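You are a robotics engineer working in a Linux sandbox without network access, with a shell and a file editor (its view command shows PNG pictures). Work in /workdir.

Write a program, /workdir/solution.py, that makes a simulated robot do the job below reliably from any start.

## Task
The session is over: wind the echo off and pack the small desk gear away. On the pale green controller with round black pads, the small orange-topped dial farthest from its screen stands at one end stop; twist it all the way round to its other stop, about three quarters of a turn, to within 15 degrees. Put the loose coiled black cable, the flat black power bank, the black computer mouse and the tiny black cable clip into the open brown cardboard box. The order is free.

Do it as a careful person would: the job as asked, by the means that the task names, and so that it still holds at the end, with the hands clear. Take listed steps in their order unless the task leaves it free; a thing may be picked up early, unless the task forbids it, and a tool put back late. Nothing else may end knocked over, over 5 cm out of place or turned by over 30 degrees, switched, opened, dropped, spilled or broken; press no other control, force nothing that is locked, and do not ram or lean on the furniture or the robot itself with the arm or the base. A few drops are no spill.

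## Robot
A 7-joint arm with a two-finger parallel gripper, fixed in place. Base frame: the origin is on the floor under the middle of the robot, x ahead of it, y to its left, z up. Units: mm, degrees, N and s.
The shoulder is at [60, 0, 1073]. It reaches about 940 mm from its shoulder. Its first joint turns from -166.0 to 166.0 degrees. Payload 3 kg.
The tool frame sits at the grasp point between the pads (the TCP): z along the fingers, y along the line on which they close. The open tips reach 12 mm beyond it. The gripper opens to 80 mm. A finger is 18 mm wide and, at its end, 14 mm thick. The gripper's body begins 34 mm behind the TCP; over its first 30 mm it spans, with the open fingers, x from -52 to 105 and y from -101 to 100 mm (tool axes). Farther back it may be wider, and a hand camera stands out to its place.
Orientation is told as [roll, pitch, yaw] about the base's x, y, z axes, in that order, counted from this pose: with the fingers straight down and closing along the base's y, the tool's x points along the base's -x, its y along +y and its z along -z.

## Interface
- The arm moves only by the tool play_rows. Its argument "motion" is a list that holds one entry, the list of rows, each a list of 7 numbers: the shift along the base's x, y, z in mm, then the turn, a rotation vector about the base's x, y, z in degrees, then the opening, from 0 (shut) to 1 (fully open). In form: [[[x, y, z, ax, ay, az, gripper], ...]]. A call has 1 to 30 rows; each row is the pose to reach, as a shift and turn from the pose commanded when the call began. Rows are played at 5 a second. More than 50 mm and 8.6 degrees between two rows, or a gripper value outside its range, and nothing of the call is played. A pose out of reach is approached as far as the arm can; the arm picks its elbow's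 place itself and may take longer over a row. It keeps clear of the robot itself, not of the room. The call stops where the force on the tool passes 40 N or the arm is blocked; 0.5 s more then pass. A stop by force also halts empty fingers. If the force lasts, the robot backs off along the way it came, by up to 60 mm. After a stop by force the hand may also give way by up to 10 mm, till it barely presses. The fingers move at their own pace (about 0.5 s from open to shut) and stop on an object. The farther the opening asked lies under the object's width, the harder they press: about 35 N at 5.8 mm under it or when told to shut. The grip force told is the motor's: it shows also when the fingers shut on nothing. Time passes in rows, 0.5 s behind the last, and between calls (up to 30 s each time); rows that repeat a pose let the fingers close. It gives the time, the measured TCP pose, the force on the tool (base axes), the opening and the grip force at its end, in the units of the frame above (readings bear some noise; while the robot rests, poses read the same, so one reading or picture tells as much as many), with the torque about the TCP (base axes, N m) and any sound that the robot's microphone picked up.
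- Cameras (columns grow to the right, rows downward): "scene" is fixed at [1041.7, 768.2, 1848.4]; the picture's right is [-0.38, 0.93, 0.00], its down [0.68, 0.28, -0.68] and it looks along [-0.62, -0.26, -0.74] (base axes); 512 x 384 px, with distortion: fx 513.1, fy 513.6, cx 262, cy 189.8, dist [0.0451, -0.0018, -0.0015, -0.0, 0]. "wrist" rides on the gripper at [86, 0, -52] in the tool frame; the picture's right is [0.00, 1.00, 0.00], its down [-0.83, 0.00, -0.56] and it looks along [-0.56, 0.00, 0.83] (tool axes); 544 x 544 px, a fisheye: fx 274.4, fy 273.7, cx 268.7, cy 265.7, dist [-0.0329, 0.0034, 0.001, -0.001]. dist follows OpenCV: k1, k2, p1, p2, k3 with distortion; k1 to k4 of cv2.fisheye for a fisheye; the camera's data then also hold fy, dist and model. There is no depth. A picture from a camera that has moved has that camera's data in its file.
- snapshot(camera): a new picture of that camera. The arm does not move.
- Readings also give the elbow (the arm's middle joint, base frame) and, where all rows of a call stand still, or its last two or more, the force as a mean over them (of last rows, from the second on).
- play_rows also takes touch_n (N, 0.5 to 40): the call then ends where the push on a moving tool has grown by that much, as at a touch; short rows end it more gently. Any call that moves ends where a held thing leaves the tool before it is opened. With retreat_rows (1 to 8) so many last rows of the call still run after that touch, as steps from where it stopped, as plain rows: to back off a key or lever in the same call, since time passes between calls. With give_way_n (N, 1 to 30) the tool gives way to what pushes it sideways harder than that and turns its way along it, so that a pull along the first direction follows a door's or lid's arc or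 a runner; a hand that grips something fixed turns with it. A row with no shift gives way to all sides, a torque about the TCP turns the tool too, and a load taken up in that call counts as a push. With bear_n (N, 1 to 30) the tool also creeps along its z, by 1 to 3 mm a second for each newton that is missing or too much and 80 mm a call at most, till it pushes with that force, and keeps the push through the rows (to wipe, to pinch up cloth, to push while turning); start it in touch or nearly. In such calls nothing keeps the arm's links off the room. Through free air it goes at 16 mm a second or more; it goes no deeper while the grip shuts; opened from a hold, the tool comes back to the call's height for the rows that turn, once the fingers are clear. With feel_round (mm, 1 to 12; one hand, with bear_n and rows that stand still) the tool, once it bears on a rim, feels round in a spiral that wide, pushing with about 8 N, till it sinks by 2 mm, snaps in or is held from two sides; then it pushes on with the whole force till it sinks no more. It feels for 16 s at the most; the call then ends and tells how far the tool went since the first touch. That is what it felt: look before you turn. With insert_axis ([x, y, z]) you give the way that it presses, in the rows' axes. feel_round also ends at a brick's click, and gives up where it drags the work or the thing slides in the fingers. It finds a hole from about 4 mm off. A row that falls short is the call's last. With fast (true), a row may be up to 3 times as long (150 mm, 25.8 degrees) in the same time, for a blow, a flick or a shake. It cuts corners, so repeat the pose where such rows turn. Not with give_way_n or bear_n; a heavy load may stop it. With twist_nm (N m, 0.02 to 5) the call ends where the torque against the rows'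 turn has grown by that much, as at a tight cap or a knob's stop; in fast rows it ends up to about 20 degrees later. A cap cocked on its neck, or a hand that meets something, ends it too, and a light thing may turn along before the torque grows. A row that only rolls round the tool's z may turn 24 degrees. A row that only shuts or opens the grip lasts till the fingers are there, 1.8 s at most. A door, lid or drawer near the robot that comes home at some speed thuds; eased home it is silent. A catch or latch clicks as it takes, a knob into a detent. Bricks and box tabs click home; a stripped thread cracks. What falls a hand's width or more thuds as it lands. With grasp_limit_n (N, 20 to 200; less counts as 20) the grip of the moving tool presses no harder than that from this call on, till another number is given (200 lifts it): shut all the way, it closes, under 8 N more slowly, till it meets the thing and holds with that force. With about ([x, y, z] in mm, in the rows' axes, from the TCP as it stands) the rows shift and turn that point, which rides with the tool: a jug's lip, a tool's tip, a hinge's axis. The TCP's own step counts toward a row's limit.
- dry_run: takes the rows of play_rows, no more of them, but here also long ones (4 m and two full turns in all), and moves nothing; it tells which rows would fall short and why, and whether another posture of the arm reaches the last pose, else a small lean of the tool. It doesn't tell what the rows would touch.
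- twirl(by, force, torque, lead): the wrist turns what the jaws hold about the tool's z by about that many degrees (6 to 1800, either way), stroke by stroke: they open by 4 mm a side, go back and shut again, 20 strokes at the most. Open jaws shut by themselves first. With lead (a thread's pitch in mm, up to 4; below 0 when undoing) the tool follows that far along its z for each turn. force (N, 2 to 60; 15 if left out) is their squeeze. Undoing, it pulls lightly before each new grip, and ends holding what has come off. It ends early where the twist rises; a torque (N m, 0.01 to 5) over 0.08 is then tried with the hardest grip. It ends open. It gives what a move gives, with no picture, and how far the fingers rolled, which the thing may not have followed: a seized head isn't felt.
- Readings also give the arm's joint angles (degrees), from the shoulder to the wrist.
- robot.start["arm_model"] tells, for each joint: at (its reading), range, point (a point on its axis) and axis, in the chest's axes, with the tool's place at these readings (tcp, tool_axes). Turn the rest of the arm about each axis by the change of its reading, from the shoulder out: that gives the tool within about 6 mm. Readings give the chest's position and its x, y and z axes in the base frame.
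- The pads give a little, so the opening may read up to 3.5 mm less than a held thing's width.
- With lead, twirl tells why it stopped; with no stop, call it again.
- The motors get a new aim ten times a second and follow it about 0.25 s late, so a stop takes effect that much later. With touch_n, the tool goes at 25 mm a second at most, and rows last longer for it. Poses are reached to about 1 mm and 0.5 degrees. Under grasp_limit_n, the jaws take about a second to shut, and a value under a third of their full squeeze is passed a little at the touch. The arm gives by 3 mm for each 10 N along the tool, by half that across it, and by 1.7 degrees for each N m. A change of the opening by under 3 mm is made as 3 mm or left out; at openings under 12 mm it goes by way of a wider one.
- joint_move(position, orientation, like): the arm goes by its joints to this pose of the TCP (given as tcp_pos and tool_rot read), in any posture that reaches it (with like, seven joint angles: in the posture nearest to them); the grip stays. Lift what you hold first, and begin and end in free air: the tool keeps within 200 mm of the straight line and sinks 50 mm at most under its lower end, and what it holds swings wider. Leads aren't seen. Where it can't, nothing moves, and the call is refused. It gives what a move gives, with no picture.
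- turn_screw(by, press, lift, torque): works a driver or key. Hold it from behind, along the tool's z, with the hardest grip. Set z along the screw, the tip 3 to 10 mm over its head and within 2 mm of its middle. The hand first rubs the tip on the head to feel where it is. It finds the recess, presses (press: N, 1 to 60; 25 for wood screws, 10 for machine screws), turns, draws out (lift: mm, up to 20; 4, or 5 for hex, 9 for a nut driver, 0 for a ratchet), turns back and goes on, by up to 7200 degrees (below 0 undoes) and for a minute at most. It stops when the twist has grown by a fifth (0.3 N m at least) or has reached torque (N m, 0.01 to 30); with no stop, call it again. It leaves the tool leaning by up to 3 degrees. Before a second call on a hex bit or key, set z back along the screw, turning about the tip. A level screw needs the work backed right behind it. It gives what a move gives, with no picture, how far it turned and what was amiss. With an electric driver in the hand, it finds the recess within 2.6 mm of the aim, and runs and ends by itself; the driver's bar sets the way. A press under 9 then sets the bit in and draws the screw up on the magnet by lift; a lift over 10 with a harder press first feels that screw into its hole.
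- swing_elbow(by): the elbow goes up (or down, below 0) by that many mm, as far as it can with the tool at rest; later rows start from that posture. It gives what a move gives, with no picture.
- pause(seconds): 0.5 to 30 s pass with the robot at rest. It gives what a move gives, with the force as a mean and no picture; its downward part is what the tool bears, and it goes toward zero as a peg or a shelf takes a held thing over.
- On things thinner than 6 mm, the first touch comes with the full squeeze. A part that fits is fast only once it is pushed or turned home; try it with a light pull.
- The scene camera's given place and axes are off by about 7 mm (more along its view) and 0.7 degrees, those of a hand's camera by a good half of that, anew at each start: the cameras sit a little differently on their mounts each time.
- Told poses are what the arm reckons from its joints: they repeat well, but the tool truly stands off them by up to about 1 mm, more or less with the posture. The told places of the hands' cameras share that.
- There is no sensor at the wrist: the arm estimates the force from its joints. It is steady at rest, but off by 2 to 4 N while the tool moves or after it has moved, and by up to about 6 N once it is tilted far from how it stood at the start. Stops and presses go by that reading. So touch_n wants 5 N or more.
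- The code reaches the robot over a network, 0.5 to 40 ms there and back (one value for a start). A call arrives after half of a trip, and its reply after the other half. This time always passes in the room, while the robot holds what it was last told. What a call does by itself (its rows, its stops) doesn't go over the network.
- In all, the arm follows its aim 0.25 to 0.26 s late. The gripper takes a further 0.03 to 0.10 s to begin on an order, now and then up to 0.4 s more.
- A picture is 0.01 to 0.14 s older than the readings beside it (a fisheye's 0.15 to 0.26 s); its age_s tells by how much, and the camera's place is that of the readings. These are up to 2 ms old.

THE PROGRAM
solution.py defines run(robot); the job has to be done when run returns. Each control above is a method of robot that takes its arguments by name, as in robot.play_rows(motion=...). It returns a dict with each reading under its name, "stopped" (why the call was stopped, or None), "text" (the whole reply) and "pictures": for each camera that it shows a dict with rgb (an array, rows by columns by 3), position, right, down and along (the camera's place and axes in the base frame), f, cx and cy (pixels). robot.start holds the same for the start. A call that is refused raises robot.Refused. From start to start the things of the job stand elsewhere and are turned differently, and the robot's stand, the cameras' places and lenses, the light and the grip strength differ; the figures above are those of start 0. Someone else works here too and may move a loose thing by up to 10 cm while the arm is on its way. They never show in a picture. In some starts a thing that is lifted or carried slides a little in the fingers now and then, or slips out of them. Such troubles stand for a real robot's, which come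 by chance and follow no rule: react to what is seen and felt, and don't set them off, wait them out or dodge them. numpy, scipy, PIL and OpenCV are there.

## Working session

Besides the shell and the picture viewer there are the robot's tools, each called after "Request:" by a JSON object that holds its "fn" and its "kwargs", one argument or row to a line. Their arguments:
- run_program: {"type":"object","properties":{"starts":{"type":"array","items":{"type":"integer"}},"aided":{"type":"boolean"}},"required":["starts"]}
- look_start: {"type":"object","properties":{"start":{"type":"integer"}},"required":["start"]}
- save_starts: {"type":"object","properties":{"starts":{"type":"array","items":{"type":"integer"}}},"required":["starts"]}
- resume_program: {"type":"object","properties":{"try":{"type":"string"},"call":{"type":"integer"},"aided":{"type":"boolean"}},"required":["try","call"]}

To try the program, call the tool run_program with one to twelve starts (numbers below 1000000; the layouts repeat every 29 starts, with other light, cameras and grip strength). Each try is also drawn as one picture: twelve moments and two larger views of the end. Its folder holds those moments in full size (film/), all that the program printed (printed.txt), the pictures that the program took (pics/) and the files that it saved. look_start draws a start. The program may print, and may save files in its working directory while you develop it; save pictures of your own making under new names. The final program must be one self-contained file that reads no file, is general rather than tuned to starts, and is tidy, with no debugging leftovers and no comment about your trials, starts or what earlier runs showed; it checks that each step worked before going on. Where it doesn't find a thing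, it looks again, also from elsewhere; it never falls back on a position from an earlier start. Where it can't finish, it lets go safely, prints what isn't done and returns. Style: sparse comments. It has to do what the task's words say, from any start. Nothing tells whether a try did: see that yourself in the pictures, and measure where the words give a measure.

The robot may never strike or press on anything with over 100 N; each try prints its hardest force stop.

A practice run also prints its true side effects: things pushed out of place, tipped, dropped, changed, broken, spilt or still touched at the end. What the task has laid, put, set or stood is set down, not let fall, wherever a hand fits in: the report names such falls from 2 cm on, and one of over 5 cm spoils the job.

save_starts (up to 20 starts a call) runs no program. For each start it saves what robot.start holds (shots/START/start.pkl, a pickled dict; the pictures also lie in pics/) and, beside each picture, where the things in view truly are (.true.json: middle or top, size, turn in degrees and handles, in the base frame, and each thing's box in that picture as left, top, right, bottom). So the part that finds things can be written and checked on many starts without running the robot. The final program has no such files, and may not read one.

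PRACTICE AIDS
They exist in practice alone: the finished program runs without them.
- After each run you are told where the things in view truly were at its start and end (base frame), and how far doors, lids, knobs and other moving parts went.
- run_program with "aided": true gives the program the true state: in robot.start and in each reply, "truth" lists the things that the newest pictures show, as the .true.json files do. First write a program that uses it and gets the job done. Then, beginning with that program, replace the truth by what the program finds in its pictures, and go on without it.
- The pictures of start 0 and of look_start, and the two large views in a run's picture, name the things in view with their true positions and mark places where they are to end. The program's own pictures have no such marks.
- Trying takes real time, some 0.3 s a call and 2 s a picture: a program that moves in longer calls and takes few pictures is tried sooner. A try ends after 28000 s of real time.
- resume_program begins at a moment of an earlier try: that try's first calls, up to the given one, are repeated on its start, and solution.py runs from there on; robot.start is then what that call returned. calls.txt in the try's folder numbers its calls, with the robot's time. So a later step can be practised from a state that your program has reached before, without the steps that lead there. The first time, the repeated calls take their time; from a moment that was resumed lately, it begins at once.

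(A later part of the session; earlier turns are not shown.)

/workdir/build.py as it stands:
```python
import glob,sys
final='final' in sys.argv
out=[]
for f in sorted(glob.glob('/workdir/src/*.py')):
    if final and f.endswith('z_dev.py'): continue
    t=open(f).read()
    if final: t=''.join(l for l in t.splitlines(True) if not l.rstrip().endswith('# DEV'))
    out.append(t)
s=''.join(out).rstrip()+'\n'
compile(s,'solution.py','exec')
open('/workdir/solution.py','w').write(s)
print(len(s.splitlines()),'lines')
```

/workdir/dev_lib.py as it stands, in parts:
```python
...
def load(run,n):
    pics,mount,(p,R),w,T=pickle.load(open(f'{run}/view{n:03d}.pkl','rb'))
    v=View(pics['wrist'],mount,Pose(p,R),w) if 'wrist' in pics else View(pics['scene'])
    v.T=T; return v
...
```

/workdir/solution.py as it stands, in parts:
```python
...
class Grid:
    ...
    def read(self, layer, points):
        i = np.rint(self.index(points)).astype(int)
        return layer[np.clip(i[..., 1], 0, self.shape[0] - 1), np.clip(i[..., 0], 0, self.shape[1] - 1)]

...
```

```bash
cd /workdir && sed -i "s/^DEV_DROP = .*/DEV_DROP = ''/" src/z_dev.py && python build.py final && cat > unused.py <<'EOF'
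import ast,re,collections
s=open('solution.py').read(); t=ast.parse(s)
loads=collections.Counter()
for n in ast.walk(t):
    if isinstance(n,ast.Name) and isinstance(n.ctx,ast.Load): loads[n.id]+=1
    if isinstance(n,ast.Attribute) and isinstance(n.ctx,ast.Load): loads[n.attr]+=1
for n in ast.walk(t):
    if isinstance(n,(ast.FunctionDef,ast.ClassDef)) and not loads[n.name] and not n.name.startswith('__'): print('unused def',n.name)
    if isinstance(n,ast.Attribute) and isinstance(n.ctx,ast.Store) and not loads[n.attr]: print('unused attr',n.attr,n.lineno)
    if isinstance(n,ast.alias) and not loads[n.asname or n.name]: print('unused import',n.name)
for n in t.body:
    if isinstance(n,ast.Assign):
        for m in ast.walk(n):
            if isinstance(m,ast.Name) and isinstance(m.ctx,ast.Store) and not loads[m.id]: print('unused global',m.id)
for f in ast.walk(t):
    if isinstance(f,ast.FunctionDef):
        l={n.id for n in ast.walk(f) if isinstance(n,ast.Name) and isinstance(n.ctx,ast.Load)}
        st={n.id for n in ast.walk(f) if isinstance(n,ast.Name) and isinstance(n.ctx,ast.Store)}|{a.arg for a in f.args.args}
        for x in st-l-{'_','self'}: print('unused local',f.name,x)
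import builtins
defined={n.id for n in ast.walk(t) if isinstance(n,ast.Name) and isinstance(n.ctx,ast.Store)}|{n.name for n in ast.walk(t) if isinstance(n,(ast.FunctionDef,ast.ClassDef))}|{n.arg for n in ast.walk(t) if isinstance(n,ast.arg)}|{(n.asname or n.name) for n in ast.walk(t) if isinstance(n,ast.alias)}|{n.name for n in ast.walk(t) if isinstance(n,ast.ExceptHandler)}
for n in ast.walk(t):
    if isinstance(n,ast.Name) and n.id not in defined and not hasattr(builtins,n.id): print('undefined',n.id,n.lineno)
print('max line',max(map(len,s.splitlines())))
EOF
python unused.py; grep -n -i "dev\|debug\|open(\|truth\|pickle" solution.py; grep -n "#" solution.py
```

```text
1510 lines
unused attr cool 254
max line 142
17:# The controller in its own frame: x along its rows, y toward the dials.
87:# ---------------------------------------------------------------- the arm
222:        # After a stop or a pressing move the robot's own aim can differ from the one kept here.
236:# ---------------------------------------------------------------- pictures
255:        # Pale desk and brown card are alike in tone; black plastic is far lower.
375:    # The logarithm picks the edge; the plain brightness places it without bias.
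401:# ---------------------------------------------------------------- the controller
540:    # The scale is open toward the player: the pointer's side tells which stop it stands at.
568:# ---------------------------------------------------------------- the things
658:# ---------------------------------------------------------------- fitting shapes to pictures
806:# ---------------------------------------------------------------- the desk
1011:                # The cable's thin leads never show as well as a solid outline.
1024:# ---------------------------------------------------------------- planning
1026:# The mouse's turns in the box that lay one of its sides along an end wall, each with that end.
1164:    # The power bank is too long to go straight down: it enters over the mouse's flank and slides off it.
1177:            # The thing comes to rest once each of its halves is borne.
1199:# ---------------------------------------------------------------- packing
1399:    # The cable's plugs look like the clip, so it counts as in the box only if it is nowhere else.
1420:    # The fingers' row lies along the mouse's free flank.
1476:            # What could not be made out in the box must at least be gone from the desk.
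```

Request:
{"fn": "run_program", "kwargs": {
  "starts": [116,117,118,119,120,121]
}}

```text
start 116: the program ran to its end; ended at 278 s after 130 calls; force stops 0; side effects: none; picture: runs/018_start116/film.png
truly, at the start (base frame, mm): pad controller echo dial middle [550.0, 326.0, 768.0], turned to 270.0 degrees (shut 0.0, open 270.0); coiled cable middle [282.0, 629.0, 747.0], turned 45.0 degrees; tape box middle [131.0, 555.0, 771.0], turned -45.0 degrees; power bank middle [216.0, 725.0, 753.0], turned -140.0 degrees; computer mouse middle [-16.0, 728.0, 761.0], turned -2.0 degrees; cable clip middle [191.0, 837.0, 751.0], turned 159.0 degrees; pad controller pad one middle [295.0, 432.0, 762.0], slid to -0.0 (shut 0.0, open 2.0); pad controller pad six middle [347.0, 438.0, 762.0], slid to -0.0 (shut 0.0, open 2.0); pad controller pad eleven middle [371.0, 484.0, 762.0], slid to -0.0 (shut 0.0, open 2.0); pad controller pad two middle [324.0, 391.0, 762.0], slid to -0.0 (shut 0.0, open 2.0); pad controller pad twelve middle [400.0, 443.0, 762.0], slid to -0.0 (shut 0.0, open 2.0); pad controller pad seven middle [376.0, 397.0, 762.0], slid to -0.0 (shut 0.0, open 2.0); pad controller rec key middle [239.0, 398.0, 762.0], slid to -0.0 (shut 0.0, open 2.0); pad controller stop key middle [254.0, 377.0, 762.0], slid to -0.0 (shut 0.0, open 2.0); pad controller pad three middle [353.0, 350.0, 762.0], slid to -0.0 (shut 0.0, open 2.0); pad controller play key middle [269.0, 356.0, 762.0], slid to -0.0 (shut 0.0, open 2.0)
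truly, at the end (base frame, mm): pad controller echo dial middle [550.0, 325.0, 768.0], turned to -0.0 degrees (shut 0.0, open 270.0); coiled cable middle [147.0, 540.0, 751.0], turned -16.0 degrees; tape box middle [131.0, 555.0, 771.0], turned -45.0 degrees; power bank middle [152.0, 534.0, 771.0], turned -135.0 degrees; computer mouse middle [86.0, 604.0, 765.0], turned -45.0 degrees; cable clip middle [200.0, 557.0, 758.0], turned 152.0 degrees; computer mouse scroll wheel middle [104.0, 625.0, 771.0], turned to -0.0 degrees (shut 0.0, open 360.0); charging pad middle [79.0, 857.0, 745.0], turned -45.0 degrees; computer keyboard right key middle [-119.0, 849.0, 747.0], slid to -0.0 (shut 0.0, open 2.0); computer keyboard up key middle [-108.0, 867.0, 748.0], slid to -0.0 (shut 0.0, open 2.0); computer keyboard close bracket key middle [-84.0, 902.0, 751.0], slid to -0.0 (shut 0.0, open 2.0); computer keyboard enter key middle [-105.0, 890.0, 750.0], slid to -0.0 (shut 0.0, open 2.0); computer keyboard delete key middle [-72.0, 919.0, 753.0], slid to -0.0 (shut 0.0, open 2.0); computer keyboard down key middle [-137.0, 861.0, 747.0], slid to -0.0 (shut 0.0, open 2.0); computer keyboard slash key middle [-126.0, 879.0, 748.0], slid to -0.0 (shut 0.0, open 2.0); computer keyboard open bracket key middle [-102.0, 914.0, 751.0], slid to -0.0 (shut 0.0, open 2.0)
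truly, parts that move: pad controller echo dial turns from 0 (shut) to 270 (open) degrees: 270 at the start, -0 to 270 on the way, -0 at the end; pad controller pad one slides from 0 (shut) to 2 (open) mm: -0 at the start, -0 to -0 on the way, -0 at the end; pad controller pad six slides from 0 (shut) to 2 (open) mm: -0 at the start, -0 to -0 on the way, -0 at the end; pad controller pad eleven slides from 0 (shut) to 2 (open) mm: -0 at the start, -0 to -0 on the way, -0 at the end; pad controller pad two slides from 0 (shut) to 2 (open) mm: -0 at the start, -0 to -0 on the way, -0 at the end; pad controller pad twelve slides from 0 (shut) to 2 (open) mm: -0 at the start, -0 to -0 on the way, -0 at the end; pad controller pad seven slides from 0 (shut) to 2 (open) mm: -0 at the start, -0 to -0 on the way, -0 at the end; pad controller rec key slides from 0 (shut) to 2 (open) mm: -0 at the start, -0 to -0 on the way, -0 at the end

start 117: the program ran to its end; ended at 304 s after 134 calls; force stops 0; side effects: none; picture: runs/018_start117/film.png
truly, at the start (base frame, mm): pad controller echo dial middle [621.0, 255.0, 768.0], turned to 270.0 degrees (shut 0.0, open 270.0); coiled cable middle [353.0, 558.0, 747.0], turned 45.0 degrees; tape box middle [202.0, 484.0, 771.0], turned -45.0 degrees; power bank middle [284.0, 633.0, 753.0], turned -44.0 degrees; computer mouse middle [83.0, 616.0, 761.0], turned 27.0 degrees; cable clip middle [276.0, 769.0, 751.0], turned -27.0 degrees; computer mouse scroll wheel middle [68.0, 639.0, 767.0], turned to -0.0 degrees (shut 0.0, open 360.0); pad controller rec key middle [310.0, 328.0, 762.0], slid to -0.0 (shut 0.0, open 2.0); pad controller stop key middle [325.0, 306.0, 762.0], slid to -0.0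 (shut 0.0, open 2.0); pad controller pad one middle [366.0, 361.0, 762.0], slid to -0.0 (shut 0.0, open 2.0); pad controller play key middle [340.0, 285.0, 762.0], slid to -0.0 (shut 0.0, open 2.0); pad controller undo key middle [355.0, 264.0, 762.0], slid to -0.0 (shut 0.0, open 2.0); pad controller pad two middle [395.0, 320.0, 762.0], slid to -0.0 (shut 0.0, open 2.0); pad controller pad six middle [418.0, 367.0, 762.0], slid to -0.0 (shut 0.0, open 2.0); pad controller save key middle [370.0, 243.0, 762.0], slid to -0.0 (shut 0.0, open 2.0)
truly, at the end (base frame, mm): pad controller echo dial middle [621.0, 255.0, 768.0], turned to 0.0 degrees (shut 0.0, open 270.0); coiled cable middle [226.0, 461.0, 751.0], turned 99.0 degrees; tape box middle [202.0, 484.0, 771.0], turned -45.0 degrees; power bank middle [224.0, 463.0, 771.0], turned -135.0 degrees; computer mouse middle [154.0, 528.0, 765.0], turned -48.0 degrees; cable clip middle [204.0, 423.0, 769.0], turned -44.0 degrees; computer mouse scroll wheel middle [173.0, 548.0, 771.0], turned to -0.0 degrees (shut 0.0, open 360.0); charging pad middle [150.0, 786.0, 745.0], turned -45.0 degrees; midi keyboard middle g key middle [335.0, 840.0, 794.0], turned to -0.0 degrees (shut 0.0, open 3.0); midi keyboard middle d key middle [281.0, 886.0, 794.0], turned to -0.0 degrees (shut 0.0, open 3.0); midi keyboard middle a key middle [351.0, 823.0, 794.0], turned to -0.0 degrees (shut 0.0, open 3.0); midi keyboard middle f key middle [322.0, 862.0, 794.0], turned to -0.0 degrees (shut 0.0, open 3.0); midi keyboard middle e key middle [308.0, 877.0, 794.0], turned to -0.0 degrees (shut 0.0, open 3.0); midi keyboard middle b key middle [374.0, 810.0, 794.0], turned to -0.0 degrees (shut 0.0, open 3.0); midi keyboard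 high d key middle [398.0, 770.0, 794.0], turned to -0.0 degrees (shut 0.0, open 3.0); midi keyboard middle c key middle [272.0, 912.0, 794.0], turned to -0.0 degrees (shut 0.0, open 3.0)
truly, parts that move: pad controller echo dial turns from 0 (shut) to 270 (open) degrees: 270 at the start, -0 to 270 on the way, 0 at the end; computer mouse scroll wheel turns from 0 (shut) to 360 (open) degrees: -0 at the start, -0 to -0 on the way, -0 at the end; pad controller rec key slides from 0 (shut) to 2 (open) mm: -0 at the start, -0 to -0 on the way, -0 at the end; pad controller stop key slides from 0 (shut) to 2 (open) mm: -0 at the start, -0 to -0 on the way, -0 at the end; pad controller pad one slides from 0 (shut) to 2 (open) mm: -0 at the start, -0 to -0 on the way, -0 at the end; pad controller play key slides from 0 (shut) to 2 (open) mm: -0 at the start, -0 to -0 on the way, -0 at the end; pad controller undo key slides from 0 (shut) to 2 (open) mm: -0 at the start, -0 to -0 on the way, -0 at the end; pad controller pad two slides from 0 (shut) to 2 (open) mm: -0 at the start, -0 to -0 on the way, -0 at the end

start 118: the program ran to its end; ended at 415 s after 182 calls; force stops 0; side effects: none; picture: runs/018_start118/film.png
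truly, at the start (base frame, mm): pad controller echo dial middle [586.0, 220.0, 768.0], turned to 270.0 degrees (shut 0.0, open 270.0); coiled cable middle [283.0, 512.0, 747.0], turned 147.0 degrees; tape box middle [166.0, 449.0, 771.0], turned -45.0 degrees; power bank middle [255.0, 636.0, 753.0], turned -45.0 degrees; computer mouse middle [72.0, 617.0, 761.0], turned -160.0 degrees; cable clip middle [342.0, 561.0, 751.0], turned -97.0 degrees; pad controller mute key middle [364.0, 165.0, 762.0], slid to -0.0 (shut 0.0, open 2.0); pad controller pad four middle [417.0, 203.0, 762.0], slid to -0.0 (shut 0.0, open 2.0); pad controller seq key middle [379.0, 143.0, 762.0], slid to -0.0 (shut 0.0, open 2.0); pad controller copy key middle [349.0, 186.0, 762.0], slid to -0.0 (shut 0.0, open 2.0); pad controller roll pad middle [354.0, 220.0, 762.0], slid to -0.0 (shut 0.0, open 2.0); pad controller track key middle [394.0, 122.0, 762.0], slid to -0.0 (shut 0.0, open 2.0); pad controller pad five middle [446.0, 162.0, 762.0], slid to -0.0 (shut 0.0, open 2.0); pad controller save key middle [334.0, 207.0, 762.0], slid to -0.0 (shut 0.0, open 2.0); pad controller pad three middle [388.0, 244.0, 762.0], slid to -0.0 (shut 0.0, open 2.0); pad controller load key middle [409.0, 101.0, 762.0], slid to -0.0 (shut 0.0, open 2.0)
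truly, at the end (base frame, mm): pad controller echo dial middle [586.0, 220.0, 768.0], turned to 0.0 degrees (shut 0.0, open 270.0); coiled cable middle [156.0, 466.0, 751.0], turned 101.0 degrees; tape box middle [169.0, 447.0, 771.0], turned -45.0 degrees; power bank middle [146.0, 467.0, 771.0], turned 45.0 degrees; computer mouse middle [212.0, 398.0, 765.0], turned 135.0 degrees; cable clip middle [172.0, 514.0, 760.0], turned -53.0 degrees; charging pad middle [115.0, 751.0, 745.0], turned -45.0 degrees; midi keyboard middle d key middle [246.0, 851.0, 794.0], turned to -0.0 degrees (shut 0.0, open 3.0); midi keyboard middle g key middle [299.0, 804.0, 794.0], turned to -0.0 degrees (shut 0.0, open 3.0); midi keyboard middle e key middle [272.0, 842.0, 794.0], turned to -0.0 degrees (shut 0.0, open 3.0); midi keyboard middle f key middle [286.0, 827.0, 794.0], turned to -0.0 degrees (shut 0.0, open 3.0); midi keyboard middle a key middle [316.0, 788.0, 794.0], turned to -0.0 degrees (shut 0.0, open 3.0); midi keyboard middle c key middle [237.0, 877.0, 794.0], turned to -0.0 degrees (shut 0.0, open 3.0); midi keyboard tenor b key middle [222.0, 891.0, 794.0], turned to -0.0 degrees (shut 0.0, open 3.0); midi keyboard middle b key middle [338.0, 775.0, 794.0], turned to -0.0 degrees (shut 0.0, open 3.0); midi keyboard tenor a key middle [200.0, 904.0, 794.0], turned to -0.0 degrees (shut 0.0, open 3.0)
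truly, parts that move: pad controller echo dial turns from 0 (shut) to 270 (open) degrees: 270 at the start, -0 to 270 on the way, 0 at the end; pad controller mute key slides from 0 (shut) to 2 (open) mm: -0 at the start, -0 to -0 on the way, -0 at the end; pad controller pad four slides from 0 (shut) to 2 (open) mm: -0 at the start, -0 to -0 on the way, -0 at the end; pad controller seq key slides from 0 (shut) to 2 (open) mm: -0 at the start, -0 to -0 on the way, -0 at the end; pad controller copy key slides from 0 (shut) to 2 (open) mm: -0 at the start, -0 to -0 on the way, -0 at the end; pad controller roll pad slides from 0 (shut) to 2 (open) mm: -0 at the start, -0 to -0 on the way, -0 at the end; pad controller track key slides from 0 (shut) to 2 (open) mm: -0 at the start, -0 to -0 on the way, -0 at the end; pad controller pad five slides from 0 (shut) to 2 (open) mm: -0 at the start, -0 to -0 on the way, -0 at the end

start 119: the program ran to its end; ended at 554 s after 249 calls; force stops 0; side effects: computer mouse was let fall 3 cm into its place; picture: runs/018_start119/film.png
truly, at the start (base frame, mm): pad controller echo dial middle [619.0, -209.0, 768.0], turned to 270.0 degrees (shut 0.0, open 270.0); coiled cable middle [650.0, 213.0, 747.0], turned -10.0 degrees; tape box middle [476.0, 308.0, 771.0], turned 96.0 degrees; power bank middle [627.0, 369.0, 753.0], turned -23.0 degrees; computer mouse middle [458.0, 508.0, 761.0], turned 35.0 degrees; cable clip middle [725.0, 428.0, 751.0], turned -94.0 degrees; pad controller play key middle [442.0, 11.0, 762.0], slid to -0.0 (shut 0.0, open 2.0); pad controller undo key middle [437.0, -14.0, 762.0], slid to -0.0 (shut 0.0, open 2.0); pad controller stop key middle [446.0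, 37.0, 762.0], slid to -0.0 (shut 0.0, open 2.0); pad controller pad two middle [505.0, -3.0, 762.0], slid to -0.0 (shut 0.0, open 2.0); pad controller roll pad middle [455.0, -45.0, 762.0], slid to -0.0 (shut 0.0, open 2.0); pad controller save key middle [433.0, -40.0, 762.0], slid to -0.0 (shut 0.0, open 2.0); pad controller rec key middle [451.0, 62.0, 762.0], slid to -0.0 (shut 0.0, open 2.0); pad controller pad three middle [497.0, -52.0, 762.0], slid to -0.0 (shut 0.0, open 2.0); pad controller pad one middle [514.0, 46.0, 762.0], slid to -0.0 (shut 0.0, open 2.0); pad controller copy key middle [428.0, -66.0, 762.0], slid to -0.0 (shut 0.0, open 2.0)
truly, at the end (base frame, mm): pad controller echo dial middle [619.0, -209.0, 768.0], turned to 0.0 degrees (shut 0.0, open 270.0); coiled cable middle [481.0, 292.0, 751.0], turned 74.0 degrees; tape box middle [476.0, 308.0, 771.0], turned 96.0 degrees; power bank middle [480.0, 293.0, 771.0], turned 6.0 degrees; computer mouse middle [475.0, 490.0, 761.0], turned 35.0 degrees; cable clip middle [469.0, 376.0, 755.0], turned 5.0 degrees; computer mouse scroll wheel middle [457.0, 511.0, 767.0], turned to -2.5 degrees (shut 0.0, open 360.0); charging pad middle [662.0, 500.0, 745.0], turned -90.0 degrees; computer keyboard up key middle [537.0, 639.0, 748.0], slid to -0.0 (shut 0.0, open 2.0); computer keyboard right key middle [516.0, 635.0, 747.0], slid to -0.0 (shut 0.0, open 2.0); computer keyboard close bracket key middle [578.0, 647.0, 751.0], slid to -0.0 (shut 0.0, open 2.0); computer keyboard delete key middle [599.0, 651.0, 753.0], slid to -0.0 (shut 0.0, open 2.0); computer keyboard enter key middle [556.0, 654.0, 750.0], slid to -0.0 (shut 0.0, open 2.0); computer keyboard slash key middle [533.0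, 660.0, 748.0], slid to -0.0 (shut 0.0, open 2.0); computer keyboard down key middle [512.0, 656.0, 747.0], slid to -0.0 (shut 0.0, open 2.0); computer keyboard open bracket key middle [574.0, 668.0, 751.0], slid to -0.0 (shut 0.0, open 2.0)
truly, parts that move: pad controller echo dial turns from 0 (shut) to 270 (open) degrees: 270 at the start, -0 to 270 on the way, 0 at the end; pad controller play key slides from 0 (shut) to 2 (open) mm: -0 at the start, -0 to -0 on the way, -0 at the end; pad controller undo key slides from 0 (shut) to 2 (open) mm: -0 at the start, -0 to -0 on the way, -0 at the end; pad controller stop key slides from 0 (shut) to 2 (open) mm: -0 at the start, -0 to -0 on the way, -0 at the end; pad controller pad two slides from 0 (shut) to 2 (open) mm: -0 at the start, -0 to -0 on the way, -0 at the end; pad controller roll pad slides from 0 (shut) to 2 (open) mm: -0 at the start, -0 to -0 on the way, -0 at the end; pad controller save key slides from 0 (shut) to 2 (open) mm: -0 at the start, -0 to -0 on the way, -0 at the end; pad controller rec key slides from 0 (shut) to 2 (open) mm: -0 at the start, -0 to -0 on the way, -0 at the end
Not done, mouse: the mouse could not be grasped

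start 120: the program ran to its end; ended at 294 s after 133 calls; force stops 0; side effects: none; picture: runs/018_start120/film.png
truly, at the start (base frame, mm): pad controller echo dial middle [619.0, -159.0, 768.0], turned to 270.0 degrees (shut 0.0, open 270.0); coiled cable middle [645.0, 245.0, 747.0], turned 0.0 degrees; tape box middle [485.0, 300.0, 771.0], turned -90.0 degrees; power bank middle [633.0, 374.0, 753.0], turned 100.0 degrees; computer mouse middle [505.0, 549.0, 761.0], turned 146.0 degrees; cable clip middle [755.0, 530.0, 751.0], turned -69.0 degrees; pad controller track key middle [415.0, -92.0, 762.0], slid to -0.0 (shut 0.0, open 2.0); pad controller load key middle [410.0, -118.0, 762.0], slid to -0.0 (shut 0.0, open 2.0); pad controller seq key middle [419.0, -67.0, 762.0], slid to -0.0 (shut 0.0, open 2.0); pad controller pad five middle [479.0, -101.0, 762.0], slid to -0.0 (shut 0.0, open 2.0); pad controller mute key middle [424.0, -41.0, 762.0], slid to -0.0 (shut 0.0, open 2.0); pad controller pad four middle [488.0, -51.0, 762.0], slid to -0.0 (shut 0.0, open 2.0); pad controller copy key middle [428.0, -16.0, 762.0], slid to -0.0 (shut 0.0, open 2.0); pad controller pad ten middle [520.0, -133.0, 762.0], slid to -0.0 (shut 0.0, open 2.0); pad controller pad nine middle [529.0, -84.0, 762.0], slid to -0.0 (shut 0.0, open 2.0); pad controller roll pad middle [455.0, 5.0, 762.0], slid to -0.0 (shut 0.0, open 2.0)
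truly, at the end (base frame, mm): pad controller echo dial middle [619.0, -159.0, 768.0], turned to 0.0 degrees (shut 0.0, open 270.0); coiled cable middle [483.0, 332.0, 751.0], turned -58.0 degrees; tape box middle [485.0, 298.0, 771.0], turned -90.0 degrees; power bank middle [477.0, 328.0, 771.0], turned 0.0 degrees; computer mouse middle [481.0, 233.0, 765.0], turned 88.0 degrees; cable clip middle [515.0, 338.0, 755.0], turned -91.0 degrees; charging pad middle [662.0, 550.0, 745.0], turned -90.0 degrees; computer keyboard up key middle [537.0, 689.0, 748.0], slid to -0.0 (shut 0.0, open 2.0); midi keyboard middle g key middle [830.0, 457.0, 794.0], turned to -0.0 degrees (shut 0.0, open 3.0); computer keyboard right key middle [516.0, 685.0, 747.0], slid to -0.0 (shut 0.0, open 2.0); midi keyboard middle d key middle [826.0, 528.0, 794.0], turned to -0.0 degrees (shut 0.0, open 3.0); computer keyboard close bracket key middle [578.0, 697.0, 751.0], slid to -0.0 (shut 0.0, open 2.0); midi keyboard middle a key middle [830.0, 434.0, 794.0], turned to -0.0 degrees (shut 0.0, open 3.0); computer keyboard delete key middle [599.0, 701.0, 753.0], slid to -0.0 (shut 0.0, open 2.0); midi keyboard middle f key middle [837.0, 482.0, 794.0], turned to -0.0 degrees (shut 0.0, open 3.0); computer keyboard enter key middle [556.0, 704.0, 750.0], slid to -0.0 (shut 0.0, open 2.0)
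truly, parts that move: pad controller echo dial turns from 0 (shut) to 270 (open) degrees: 270 at the start, -0 to 270 on the way, 0 at the end; pad controller track key slides from 0 (shut) to 2 (open) mm: -0 at the start, -0 to -0 on the way, -0 at the end; pad controller load key slides from 0 (shut) to 2 (open) mm: -0 at the start, -0 to -0 on the way, -0 at the end; pad controller seq key slides from 0 (shut) to 2 (open) mm: -0 at the start, -0 to -0 on the way, -0 at the end; pad controller pad five slides from 0 (shut) to 2 (open) mm: -0 at the start, -0 to -0 on the way, -0 at the end; pad controller mute key slides from 0 (shut) to 2 (open) mm: -0 at the start, -0 to -0 on the way, -0 at the end; pad controller pad four slides from 0 (shut) to 2 (open) mm: -0 at the start, -0 to -0 on the way, -0 at the end; pad controller copy key slides from 0 (shut) to 2 (open) mm: -0 at the start, -0 to -0 on the way, -0 at the end

start 121: the program ran to its end; ended at 253 s after 122 calls; force stops 0; side effects: none; picture: runs/018_start121/film.png
truly, at the start (base frame, mm): pad controller echo dial middle [621.0, 326.0, 768.0], turned to 270.0 degrees (shut 0.0, open 270.0); coiled cable middle [353.0, 629.0, 747.0], turned 45.0 degrees; tape box middle [202.0, 555.0, 771.0], turned -45.0 degrees; power bank middle [256.0, 808.0, 753.0], turned -45.0 degrees; computer mouse middle [100.0, 710.0, 761.0], turned -52.0 degrees; cable clip middle [16.0, 776.0, 751.0], turned -110.0 degrees; pad controller rec key middle [310.0, 398.0, 762.0], slid to -0.0 (shut 0.0, open 2.0); computer mouse scroll wheel middle [119.0, 729.0, 767.0], turned to -0.0 degrees (shut 0.0, open 360.0); pad controller pad one middle [366.0, 432.0, 762.0], slid to -0.0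 (shut 0.0, open 2.0); pad controller pad two middle [395.0, 391.0, 762.0], slid to -0.0 (shut 0.0, open 2.0); pad controller pad six middle [418.0, 438.0, 762.0], slid to -0.0 (shut 0.0, open 2.0); pad controller roll pad middle [389.0, 326.0, 762.0], slid to -0.0 (shut 0.0, open 2.0); pad controller pad eleven middle [442.0, 484.0, 762.0], slid to -0.0 (shut 0.0, open 2.0); pad controller pad three middle [424.0, 350.0, 762.0], slid to -0.0 (shut 0.0, open 2.0); pad controller pad seven middle [447.0, 397.0, 762.0], slid to -0.0 (shut 0.0, open 2.0)
truly, at the end (base frame, mm): pad controller echo dial middle [621.0, 327.0, 768.0], turned to 0.0 degrees (shut 0.0, open 270.0); coiled cable middle [172.0, 579.0, 751.0], turned -13.0 degrees; tape box middle [201.0, 555.0, 771.0], turned -45.0 degrees; power bank middle [178.0, 575.0, 771.0], turned -97.0 degrees; computer mouse middle [243.0, 506.0, 765.0], turned -45.0 degrees; cable clip middle [175.0, 524.0, 755.0], turned -125.0 degrees; computer mouse scroll wheel middle [261.0, 527.0, 771.0], turned to -0.0 degrees (shut 0.0, open 360.0); pad controller rec key middle [310.0, 398.0, 762.0], slid to -0.0 (shut 0.0, open 2.0); pad controller pad one middle [366.0, 432.0, 762.0], slid to -0.0 (shut 0.0, open 2.0); pad controller stop key middle [325.0, 377.0, 762.0], slid to -0.0 (shut 0.0, open 2.0); pad controller pad eleven middle [441.0, 485.0, 762.0], slid to -0.0 (shut 0.0, open 2.0); pad controller pad six middle [418.0, 438.0, 762.0], slid to -0.0 (shut 0.0, open 2.0); pad controller pad two middle [395.0, 391.0, 762.0], slid to -0.0 (shut 0.0, open 2.0); pad controller play key middle [340.0, 356.0, 762.0], slid to -0.0 (shut 0.0, open 2.0); pad controller pad twelve middle [470.0, 444.0, 762.0], slid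 to -0.0 (shut 0.0, open 2.0); midi keyboard high g key middle [451.0, 794.0, 794.0], turned to -0.0 degrees (shut 0.0, open 3.0)
truly, parts that move: pad controller echo dial turns from 0 (shut) to 270 (open) degrees: 270 at the start, -0 to 270 on the way, 0 at the end; pad controller rec key slides from 0 (shut) to 2 (open) mm: -0 at the start, -0 to -0 on the way, -0 at the end; computer mouse scroll wheel turns from 0 (shut) to 360 (open) degrees: -0 at the start, -0 to -0 on the way, -0 at the end; pad controller pad one slides from 0 (shut) to 2 (open) mm: -0 at the start, -0 to -0 on the way, -0 at the end; pad controller pad two slides from 0 (shut) to 2 (open) mm: -0 at the start, -0 to -0 on the way, -0 at the end; pad controller pad six slides from 0 (shut) to 2 (open) mm: -0 at the start, -0 to -0 on the way, -0 at the end; pad controller roll pad slides from 0 (shut) to 2 (open) mm: -0 at the start, -0 to -0 on the way, -0 at the end; pad controller pad eleven slides from 0 (shut) to 2 (open) mm: -0 at the start, -0 to -0 on the way, -0 at the end
```

```bash
cd /workdir; ls runs/018_start119 runs/018_start119/pics | head -80; head -c 1500 runs/018_start119/calls.txt
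```

```text
runs/018_start119:
calls.txt
film
film.png
pics
printed.txt
solution.py

runs/018_start119/pics:
000_scene.json
000_scene.png
000_wrist.json
000_wrist.png
002_wrist.json
002_wrist.png
005_wrist.json
005_wrist.png
007_wrist.json
007_wrist.png
010_wrist.json
010_wrist.png
012_wrist.json
012_wrist.png
015_wrist.json
015_wrist.png
019_wrist.json
019_wrist.png
042_wrist.json
042_wrist.png
044_wrist.json
044_wrist.png
047_wrist.json
047_wrist.png
051_wrist.json
051_wrist.png
054_wrist.json
054_wrist.png
058_wrist.json
058_wrist.png
061_wrist.json
061_wrist.png
066_wrist.json
066_wrist.png
069_wrist.json
069_wrist.png
072_wrist.json
072_wrist.png
075_wrist.json
075_wrist.png
077_wrist.json
077_wrist.png
079_wrist.json
079_wrist.png
082_wrist.json
082_wrist.png
085_wrist.json
085_wrist.png
089_wrist.json
089_wrist.png
092_wrist.json
092_wrist.png
096_wrist.json
096_wrist.png
099_wrist.json
099_wrist.png
103_wrist.json
103_wrist.png
106_wrist.json
106_wrist.png
110_wrist.json
110_wrist.png
113_wrist.json
113_wrist.png
117_wrist.json
117_wrist.png
120_wrist.json
120_wrist.png
124_wrist.json
124_wrist.png
127_wrist.json
1 2.3 s play_rows
2 2.3 s snapshot
3 5.5 s play_rows
4 5.5 s snapshot
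5 8.5 s play_rows
6 8.6 s snapshot
7 11.4 s play_rows
8 11.4 s snapshot
9 14.2 s play_rows
10 14.2 s snapshot
11 17.0 s play_rows
12 17.0 s snapshot
13 22.3 s play_rows
14 24.1 s play_rows
15 24.1 s snapshot
16 26.5 s play_rows
17 28.2 s play_rows
18 30.6 s play_rows
19 34.5 s play_rows
20 36.0 s play_rows
21 39.1 s play_rows
22 41.5 s play_rows
23 45.4 s play_rows
24 46.5 s play_rows
25 49.7 s play_rows
26 52.2 s play_rows
27 56.7 s play_rows
28 58.0 s play_rows
29 59.3 s play_rows
30 63.9 s play_rows
31 63.9 s snapshot
32 68.1 s play_rows
33 68.1 s snapshot
34 71.7 s play_rows
35 71.8 s snapshot
36 76.3 s play_rows
37 77.1 s play_rows
38 77.1 s snapshot
39 104.2 s play_rows
40 104.2 s snapshot
41 109.2 s play_rows
42 110.7 s play_rows
43 110.7 s snapshot
44 111.8 s play_rows
45 115.0 s play_rows
46 115.0 s snapshot
47 118.0 s play_rows
48 120.1 s play_rows
49 122.0 s play_rows
50 122.1 s snapshot
51 124.2 s play_rows
52 124.3 s snapshot
53 129.1 s play_rows
54 129.8 s play_rows
55 129.8 s snapshot
56 132.4 s play_rows
57 132.4 s snapshot
58 135.8 s play_rows
59 135.8 s snapshot
60 139.2 s play_rows
61 139.2 s snapshot
62 155.8 s play_rows
63 155.8 s snapshot
64 160.6 s play_rows
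65 162.1 s play_rows
66 162.1 s snapshot
67 167.1 s play_rows
68 168.6 s play_rows
69 168.6 s snapshot
70 173.4 s play_rows
71 175.0 s play_rows
72 175.0 s snapshot
73 179.9 s play_rows
74 181.5 s play_rows
75 181.5 s snapshot
76 
```

View /workdir/runs/018_start119/film.png

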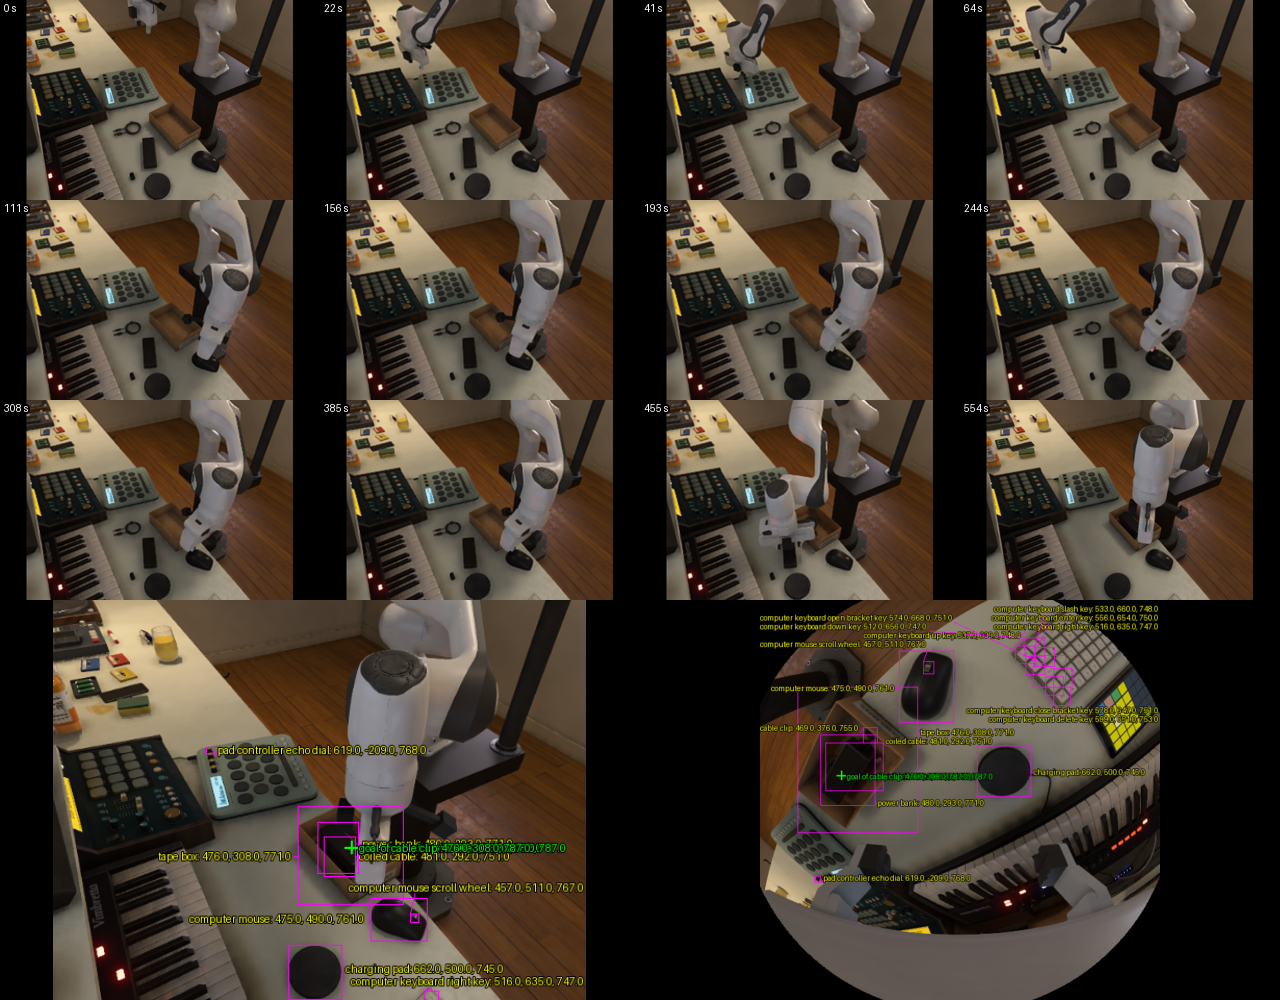

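```bash
cd /workdir && cp solution.py final_v1.py && python build.py
```

```text
1595 lines
```

Request:
{"fn": "run_program", "kwargs": {
  "starts": [119],
  "aided": true
}}

```text
start 119: the program ran to its end; ended at 293 s after 138 calls; force stops 0; side effects: none; picture: runs/019_start119/film.png
truly, at the start (base frame, mm): pad controller echo dial middle [619.0, -209.0, 768.0], turned to 270.0 degrees (shut 0.0, open 270.0); coiled cable middle [650.0, 213.0, 747.0], turned -10.0 degrees; tape box middle [476.0, 308.0, 771.0], turned 96.0 degrees; power bank middle [627.0, 369.0, 753.0], turned -23.0 degrees; computer mouse middle [458.0, 508.0, 761.0], turned 35.0 degrees; cable clip middle [725.0, 428.0, 751.0], turned -94.0 degrees; pad controller play key middle [442.0, 11.0, 762.0], slid to -0.0 (shut 0.0, open 2.0); pad controller undo key middle [437.0, -14.0, 762.0], slid to -0.0 (shut 0.0, open 2.0); pad controller stop key middle [446.0, 37.0, 762.0], slid to -0.0 (shut 0.0, open 2.0); pad controller pad two middle [505.0, -3.0, 762.0], slid to -0.0 (shut 0.0, open 2.0); pad controller roll pad middle [455.0, -45.0, 762.0], slid to -0.0 (shut 0.0, open 2.0); pad controller save key middle [433.0, -40.0, 762.0], slid to -0.0 (shut 0.0, open 2.0); pad controller rec key middle [451.0, 62.0, 762.0], slid to -0.0 (shut 0.0, open 2.0); pad controller pad three middle [497.0, -52.0, 762.0], slid to -0.0 (shut 0.0, open 2.0); pad controller pad one middle [514.0, 46.0, 762.0], slid to -0.0 (shut 0.0, open 2.0); pad controller copy key middle [428.0, -66.0, 762.0], slid to -0.0 (shut 0.0, open 2.0)
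truly, at the end (base frame, mm): pad controller echo dial middle [619.0, -208.0, 768.0], turned to 0.0 degrees (shut 0.0, open 270.0); coiled cable middle [477.0, 342.0, 751.0], turned -124.0 degrees; tape box middle [476.0, 307.0, 771.0], turned 96.0 degrees; power bank middle [469.0, 338.0, 771.0], turned 6.0 degrees; computer mouse middle [480.0, 242.0, 765.0], turned 94.0 degrees; cable clip middle [512.0, 342.0, 769.0], turned -85.0 degrees; charging pad middle [662.0, 500.0, 745.0], turned -90.0 degrees; computer keyboard up key middle [537.0, 639.0, 748.0], slid to -0.0 (shut 0.0, open 2.0); computer keyboard right key middle [516.0, 635.0, 747.0], slid to -0.0 (shut 0.0, open 2.0); computer keyboard close bracket key middle [578.0, 647.0, 751.0], slid to -0.0 (shut 0.0, open 2.0); computer keyboard delete key middle [599.0, 651.0, 753.0], slid to -0.0 (shut 0.0, open 2.0); computer keyboard enter key middle [556.0, 654.0, 750.0], slid to -0.0 (shut 0.0, open 2.0); computer keyboard slash key middle [533.0, 660.0, 748.0], slid to -0.0 (shut 0.0, open 2.0); computer keyboard down key middle [512.0, 656.0, 747.0], slid to -0.0 (shut 0.0, open 2.0); computer keyboard open bracket key middle [574.0, 668.0, 751.0], slid to -0.0 (shut 0.0, open 2.0); computer keyboard minus key middle [595.0, 672.0, 753.0], slid to -0.0 (shut 0.0, open 2.0)
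truly, parts that move: pad controller echo dial turns from 0 (shut) to 270 (open) degrees: 270 at the start, -0 to 270 on the way, 0 at the end; pad controller play key slides from 0 (shut) to 2 (open) mm: -0 at the start, -0 to -0 on the way, -0 at the end; pad controller undo key slides from 0 (shut) to 2 (open) mm: -0 at the start, -0 to -0 on the way, -0 at the end; pad controller stop key slides from 0 (shut) to 2 (open) mm: -0 at the start, -0 to -0 on the way, -0 at the end; pad controller pad two slides from 0 (shut) to 2 (open) mm: -0 at the start, -0 to -0 on the way, -0 at the end; pad controller roll pad slides from 0 (shut) to 2 (open) mm: -0 at the start, -0 to -0 on the way, -0 at the end; pad controller save key slides from 0 (shut) to 2 (open) mm: -0 at the start, -0 to -0 on the way, -0 at the end; pad controller rec key slides from 0 (shut) to 2 (open) mm: -0 at the start, -0 to -0 on the way, -0 at the end
```

```bash
cd /workdir && cat runs/018_start119/pics/058_wrist.json; ls runs/018_start119/pics/*wrist.png | wc -l; grep -c snapshot runs/018_start119/calls.txt; python - <<'EOF'
import json,glob,numpy as np
for f in sorted(glob.glob('runs/018_start119/pics/*wrist.json'))[8:50]:
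    j=json.load(open(f)); print(f[-14:-11],np.round(j['position']),np.round(j['along'],2),np.round(j['right'],2))
EOF
cat dev_lib.py
```

```text
{"position": [504.1, 437.0, 924.9], "right": [-0.832, -0.5548, 0.0018], "down": [-0.4868, 0.7317, 0.4772], "along": [-0.2661, 0.3961, -0.8788], "f": 274.4, "cx": 268.7, "cy": 265.7, "fy": 273.7, "dist": [-0.0329, 0.0034, 0.001, -0.001], "model": "fisheye", "age_s": 0.262}80
79
042 [ 602. -206.  906.] [ 0.55 -0.1  -0.83] [0.18 0.98 0.  ]
044 [ 468.  251. 1071.] [ 0.48  0.29 -0.83] [-0.52  0.85  0.  ]
047 [ 701.  254. 1041.] [-0.21  0.52 -0.83] [-0.93 -0.37  0.  ]
051 [ 488.  541. 1041.] [ 0.44 -0.35 -0.83] [0.62 0.78 0.  ]
054 [413. 569. 917.] [ 0.33 -0.45 -0.83] [0.81 0.59 0.  ]
058 [504. 437. 925.] [-0.27  0.4  -0.88] [-0.83 -0.55  0.  ]
061 [508. 439. 874.] [-0.28  0.39 -0.88] [-0.81 -0.59  0.  ]
066 [507. 439. 898.] [-0.28  0.38 -0.88] [-0.81 -0.59  0.  ]
069 [478. 268. 961.] [-0.05  0.56 -0.83] [-1.  -0.1 -0. ]
072 [416. 530. 961.] [ 0.31 -0.47 -0.83] [ 0.83  0.55 -0.01]
075 [419. 500. 961.] [ 0.56  0.06 -0.83] [-0.1  1.  -0. ]
077 [464. 464. 961.] [-0.06  0.56 -0.83] [-1.  -0.1  0. ]
079 [499. 507. 962.] [-0.56 -0.05 -0.83] [ 0.1 -1.  -0. ]
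082 [520. 419. 925.] [-0.26  0.39 -0.88] [-0.83 -0.55  0.  ]
085 [423. 561. 916.] [ 0.32 -0.46 -0.83] [ 0.81  0.58 -0.  ]
089 [520. 418. 925.] [-0.26  0.4  -0.88] [-0.84 -0.55 -0.  ]
092 [424. 561. 916.] [ 0.32 -0.46 -0.83] [ 0.82  0.58 -0.  ]
096 [520. 419. 926.] [-0.26  0.39 -0.88] [-0.84 -0.55  0.  ]
099 [423. 561. 916.] [ 0.33 -0.46 -0.83] [ 0.81  0.58 -0.  ]
103 [520. 418. 925.] [-0.26  0.4  -0.88] [-0.84 -0.55  0.  ]
106 [423. 561. 916.] [ 0.33 -0.46 -0.83] [ 0.81  0.58 -0.  ]
110 [520. 418. 925.] [-0.26  0.4  -0.88] [-0.84 -0.55 -0.  ]
113 [423. 561. 916.] [ 0.32 -0.46 -0.83] [ 0.82  0.58 -0.  ]
117 [521. 419. 924.] [-0.26  0.4  -0.88] [-0.84 -0.55  0.  ]
120 [423. 562. 916.] [ 0.32 -0.46 -0.83] [ 0.82  0.58 -0.  ]
124 [521. 418. 925.] [-0.26  0.4  -0.88] [-0.84 -0.55  0.  ]
127 [424. 561. 916.] [ 0.32 -0.46 -0.83] [ 0.82  0.58 -0.01]
131 [520. 419. 925.] [-0.26  0.39 -0.88] [-0.83 -0.55 -0.  ]
134 [423. 561. 917.] [ 0.32 -0.46 -0.83] [ 0.81  0.58 -0.  ]
138 [520. 419. 925.] [-0.26  0.4  -0.88] [-0.84 -0.55  0.  ]
141 [422. 561. 916.] [ 0.32 -0.46 -0.83] [ 0.81  0.58 -0.  ]
145 [520. 419. 925.] [-0.26  0.4  -0.88] [-0.83 -0.55  0.  ]
148 [424. 561. 916.] [ 0.32 -0.46 -0.83] [ 0.81  0.58 -0.  ]
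151 [521. 418. 925.] [-0.26  0.4  -0.88] [-0.83 -0.55  0.  ]
155 [423. 561. 916.] [ 0.32 -0.46 -0.83] [ 0.81  0.58 -0.  ]
158 [520. 419. 925.] [-0.26  0.39 -0.88] [-0.84 -0.55  0.  ]
161 [423. 561. 916.] [ 0.33 -0.46 -0.83] [ 0.81  0.58 -0.  ]
165 [520. 418. 925.] [-0.26  0.39 -0.88] [-0.84 -0.55  0.  ]
168 [423. 561. 917.] [ 0.33 -0.46 -0.83] [ 0.81  0.58 -0.  ]
171 [520. 419. 925.] [-0.26  0.39 -0.88] [-0.83 -0.55  0.  ]
175 [423. 561. 916.] [ 0.33 -0.46 -0.83] [0.82 0.58 0.  ]
178 [520. 418. 925.] [-0.26  0.39 -0.88] [-0.84 -0.55  0.  ]
import glob,pickle,json
exec(''.join(open(f).read() for f in sorted(glob.glob('/workdir/src/*.py'))))
from dev_cam import truth,start,deskframe
def tool_of(pic):
    v=View(pic); s,c=0.5624,0.8269
    return v.told@Pose(CAMERA_AT,np.array([[0,1,0],[-c,0,-s],[-s,0,c]]).T).inverse()
def wview(r,mount=None,opening=80.):
    pic=r['pictures']['wrist']; return View(pic,mount,tool_of(pic),opening)
def show(view,gam=0.7): return (255*(view.rgb[...,::-1]/255)**gam).astype('u1').copy()
def tile(ims,cols,path):
    ims=list(ims)
    while len(ims)%cols: ims.append(ims[0]*0)
    cv2.imwrite(path,np.vstack([np.hstack(ims[i:i+cols]) for i in range(0,len(ims),cols)]))
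NAMES={'computer mouse':MOUSE,'power bank':BANK,'cable clip':CLIP,'coiled cable':CABLE,'tape box':BOX}
def draw(im,view,shape,pose,col=(0,255,0),k=1):
    pts,_=outline(view,[pose(p) for p in shape.parts],pose.p[2],2.5)
    for u in view.pixels(pts): cv2.circle(im,tuple(np.round((u+0.5)*k-0.5).astype(int).tolist()),0,col,-1)
def err(shape,pose,t):
    P=Pose.flat(t['centre'],t['yaw']); c=np.array([0,0,t['size'][2]/2])
    return np.round(np.r_[(pose(c)-t['centre']),wrap(pose.yaw-t['yaw'],shape.period)],1).tolist()
dev_print=print
def load(run,n):
    pics,mount,(p,R),w,T=pickle.load(open(f'{run}/view{n:03d}.pkl','rb'))
    v=View(pics['wrist'],mount,Pose(p,R),w) if 'wrist' in pics else View(pics['scene'])
    v.T=T; return v
def true_pose(v,name):
    t=v.T[name]; return Pose.flat(t['centre'],t['yaw'],t['foot_top_z'][0])
def overlay(run,n,names=('computer mouse','tape box','power bank'),k=1,inner=(97,62)):
    v=load(run,n); im=cv2.resize(show(v),None,fx=k,fy=k,interpolation=cv2.INTER_CUBIC)
    for nm in names:
        if nm in v.T:
            P=true_pose(v,nm); draw(im,v,NAMES[nm],P,k=k)
            if nm=='tape box':
                pts=np.vstack([sheet((-inner[0],inner[0]),(y,y),62,6) for y in (-inner[1],inner[1])]+[sheet((x,x),(-inner[1],inner[1]),62,6) for x in (-inner[0],inner[0])])
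                for u in v.pixels(P(pts)): cv2.circle(im,tuple(np.round((u+0.5)*k-0.5).astype(int).tolist()),0,(255,0,255),-1)
    return im
```

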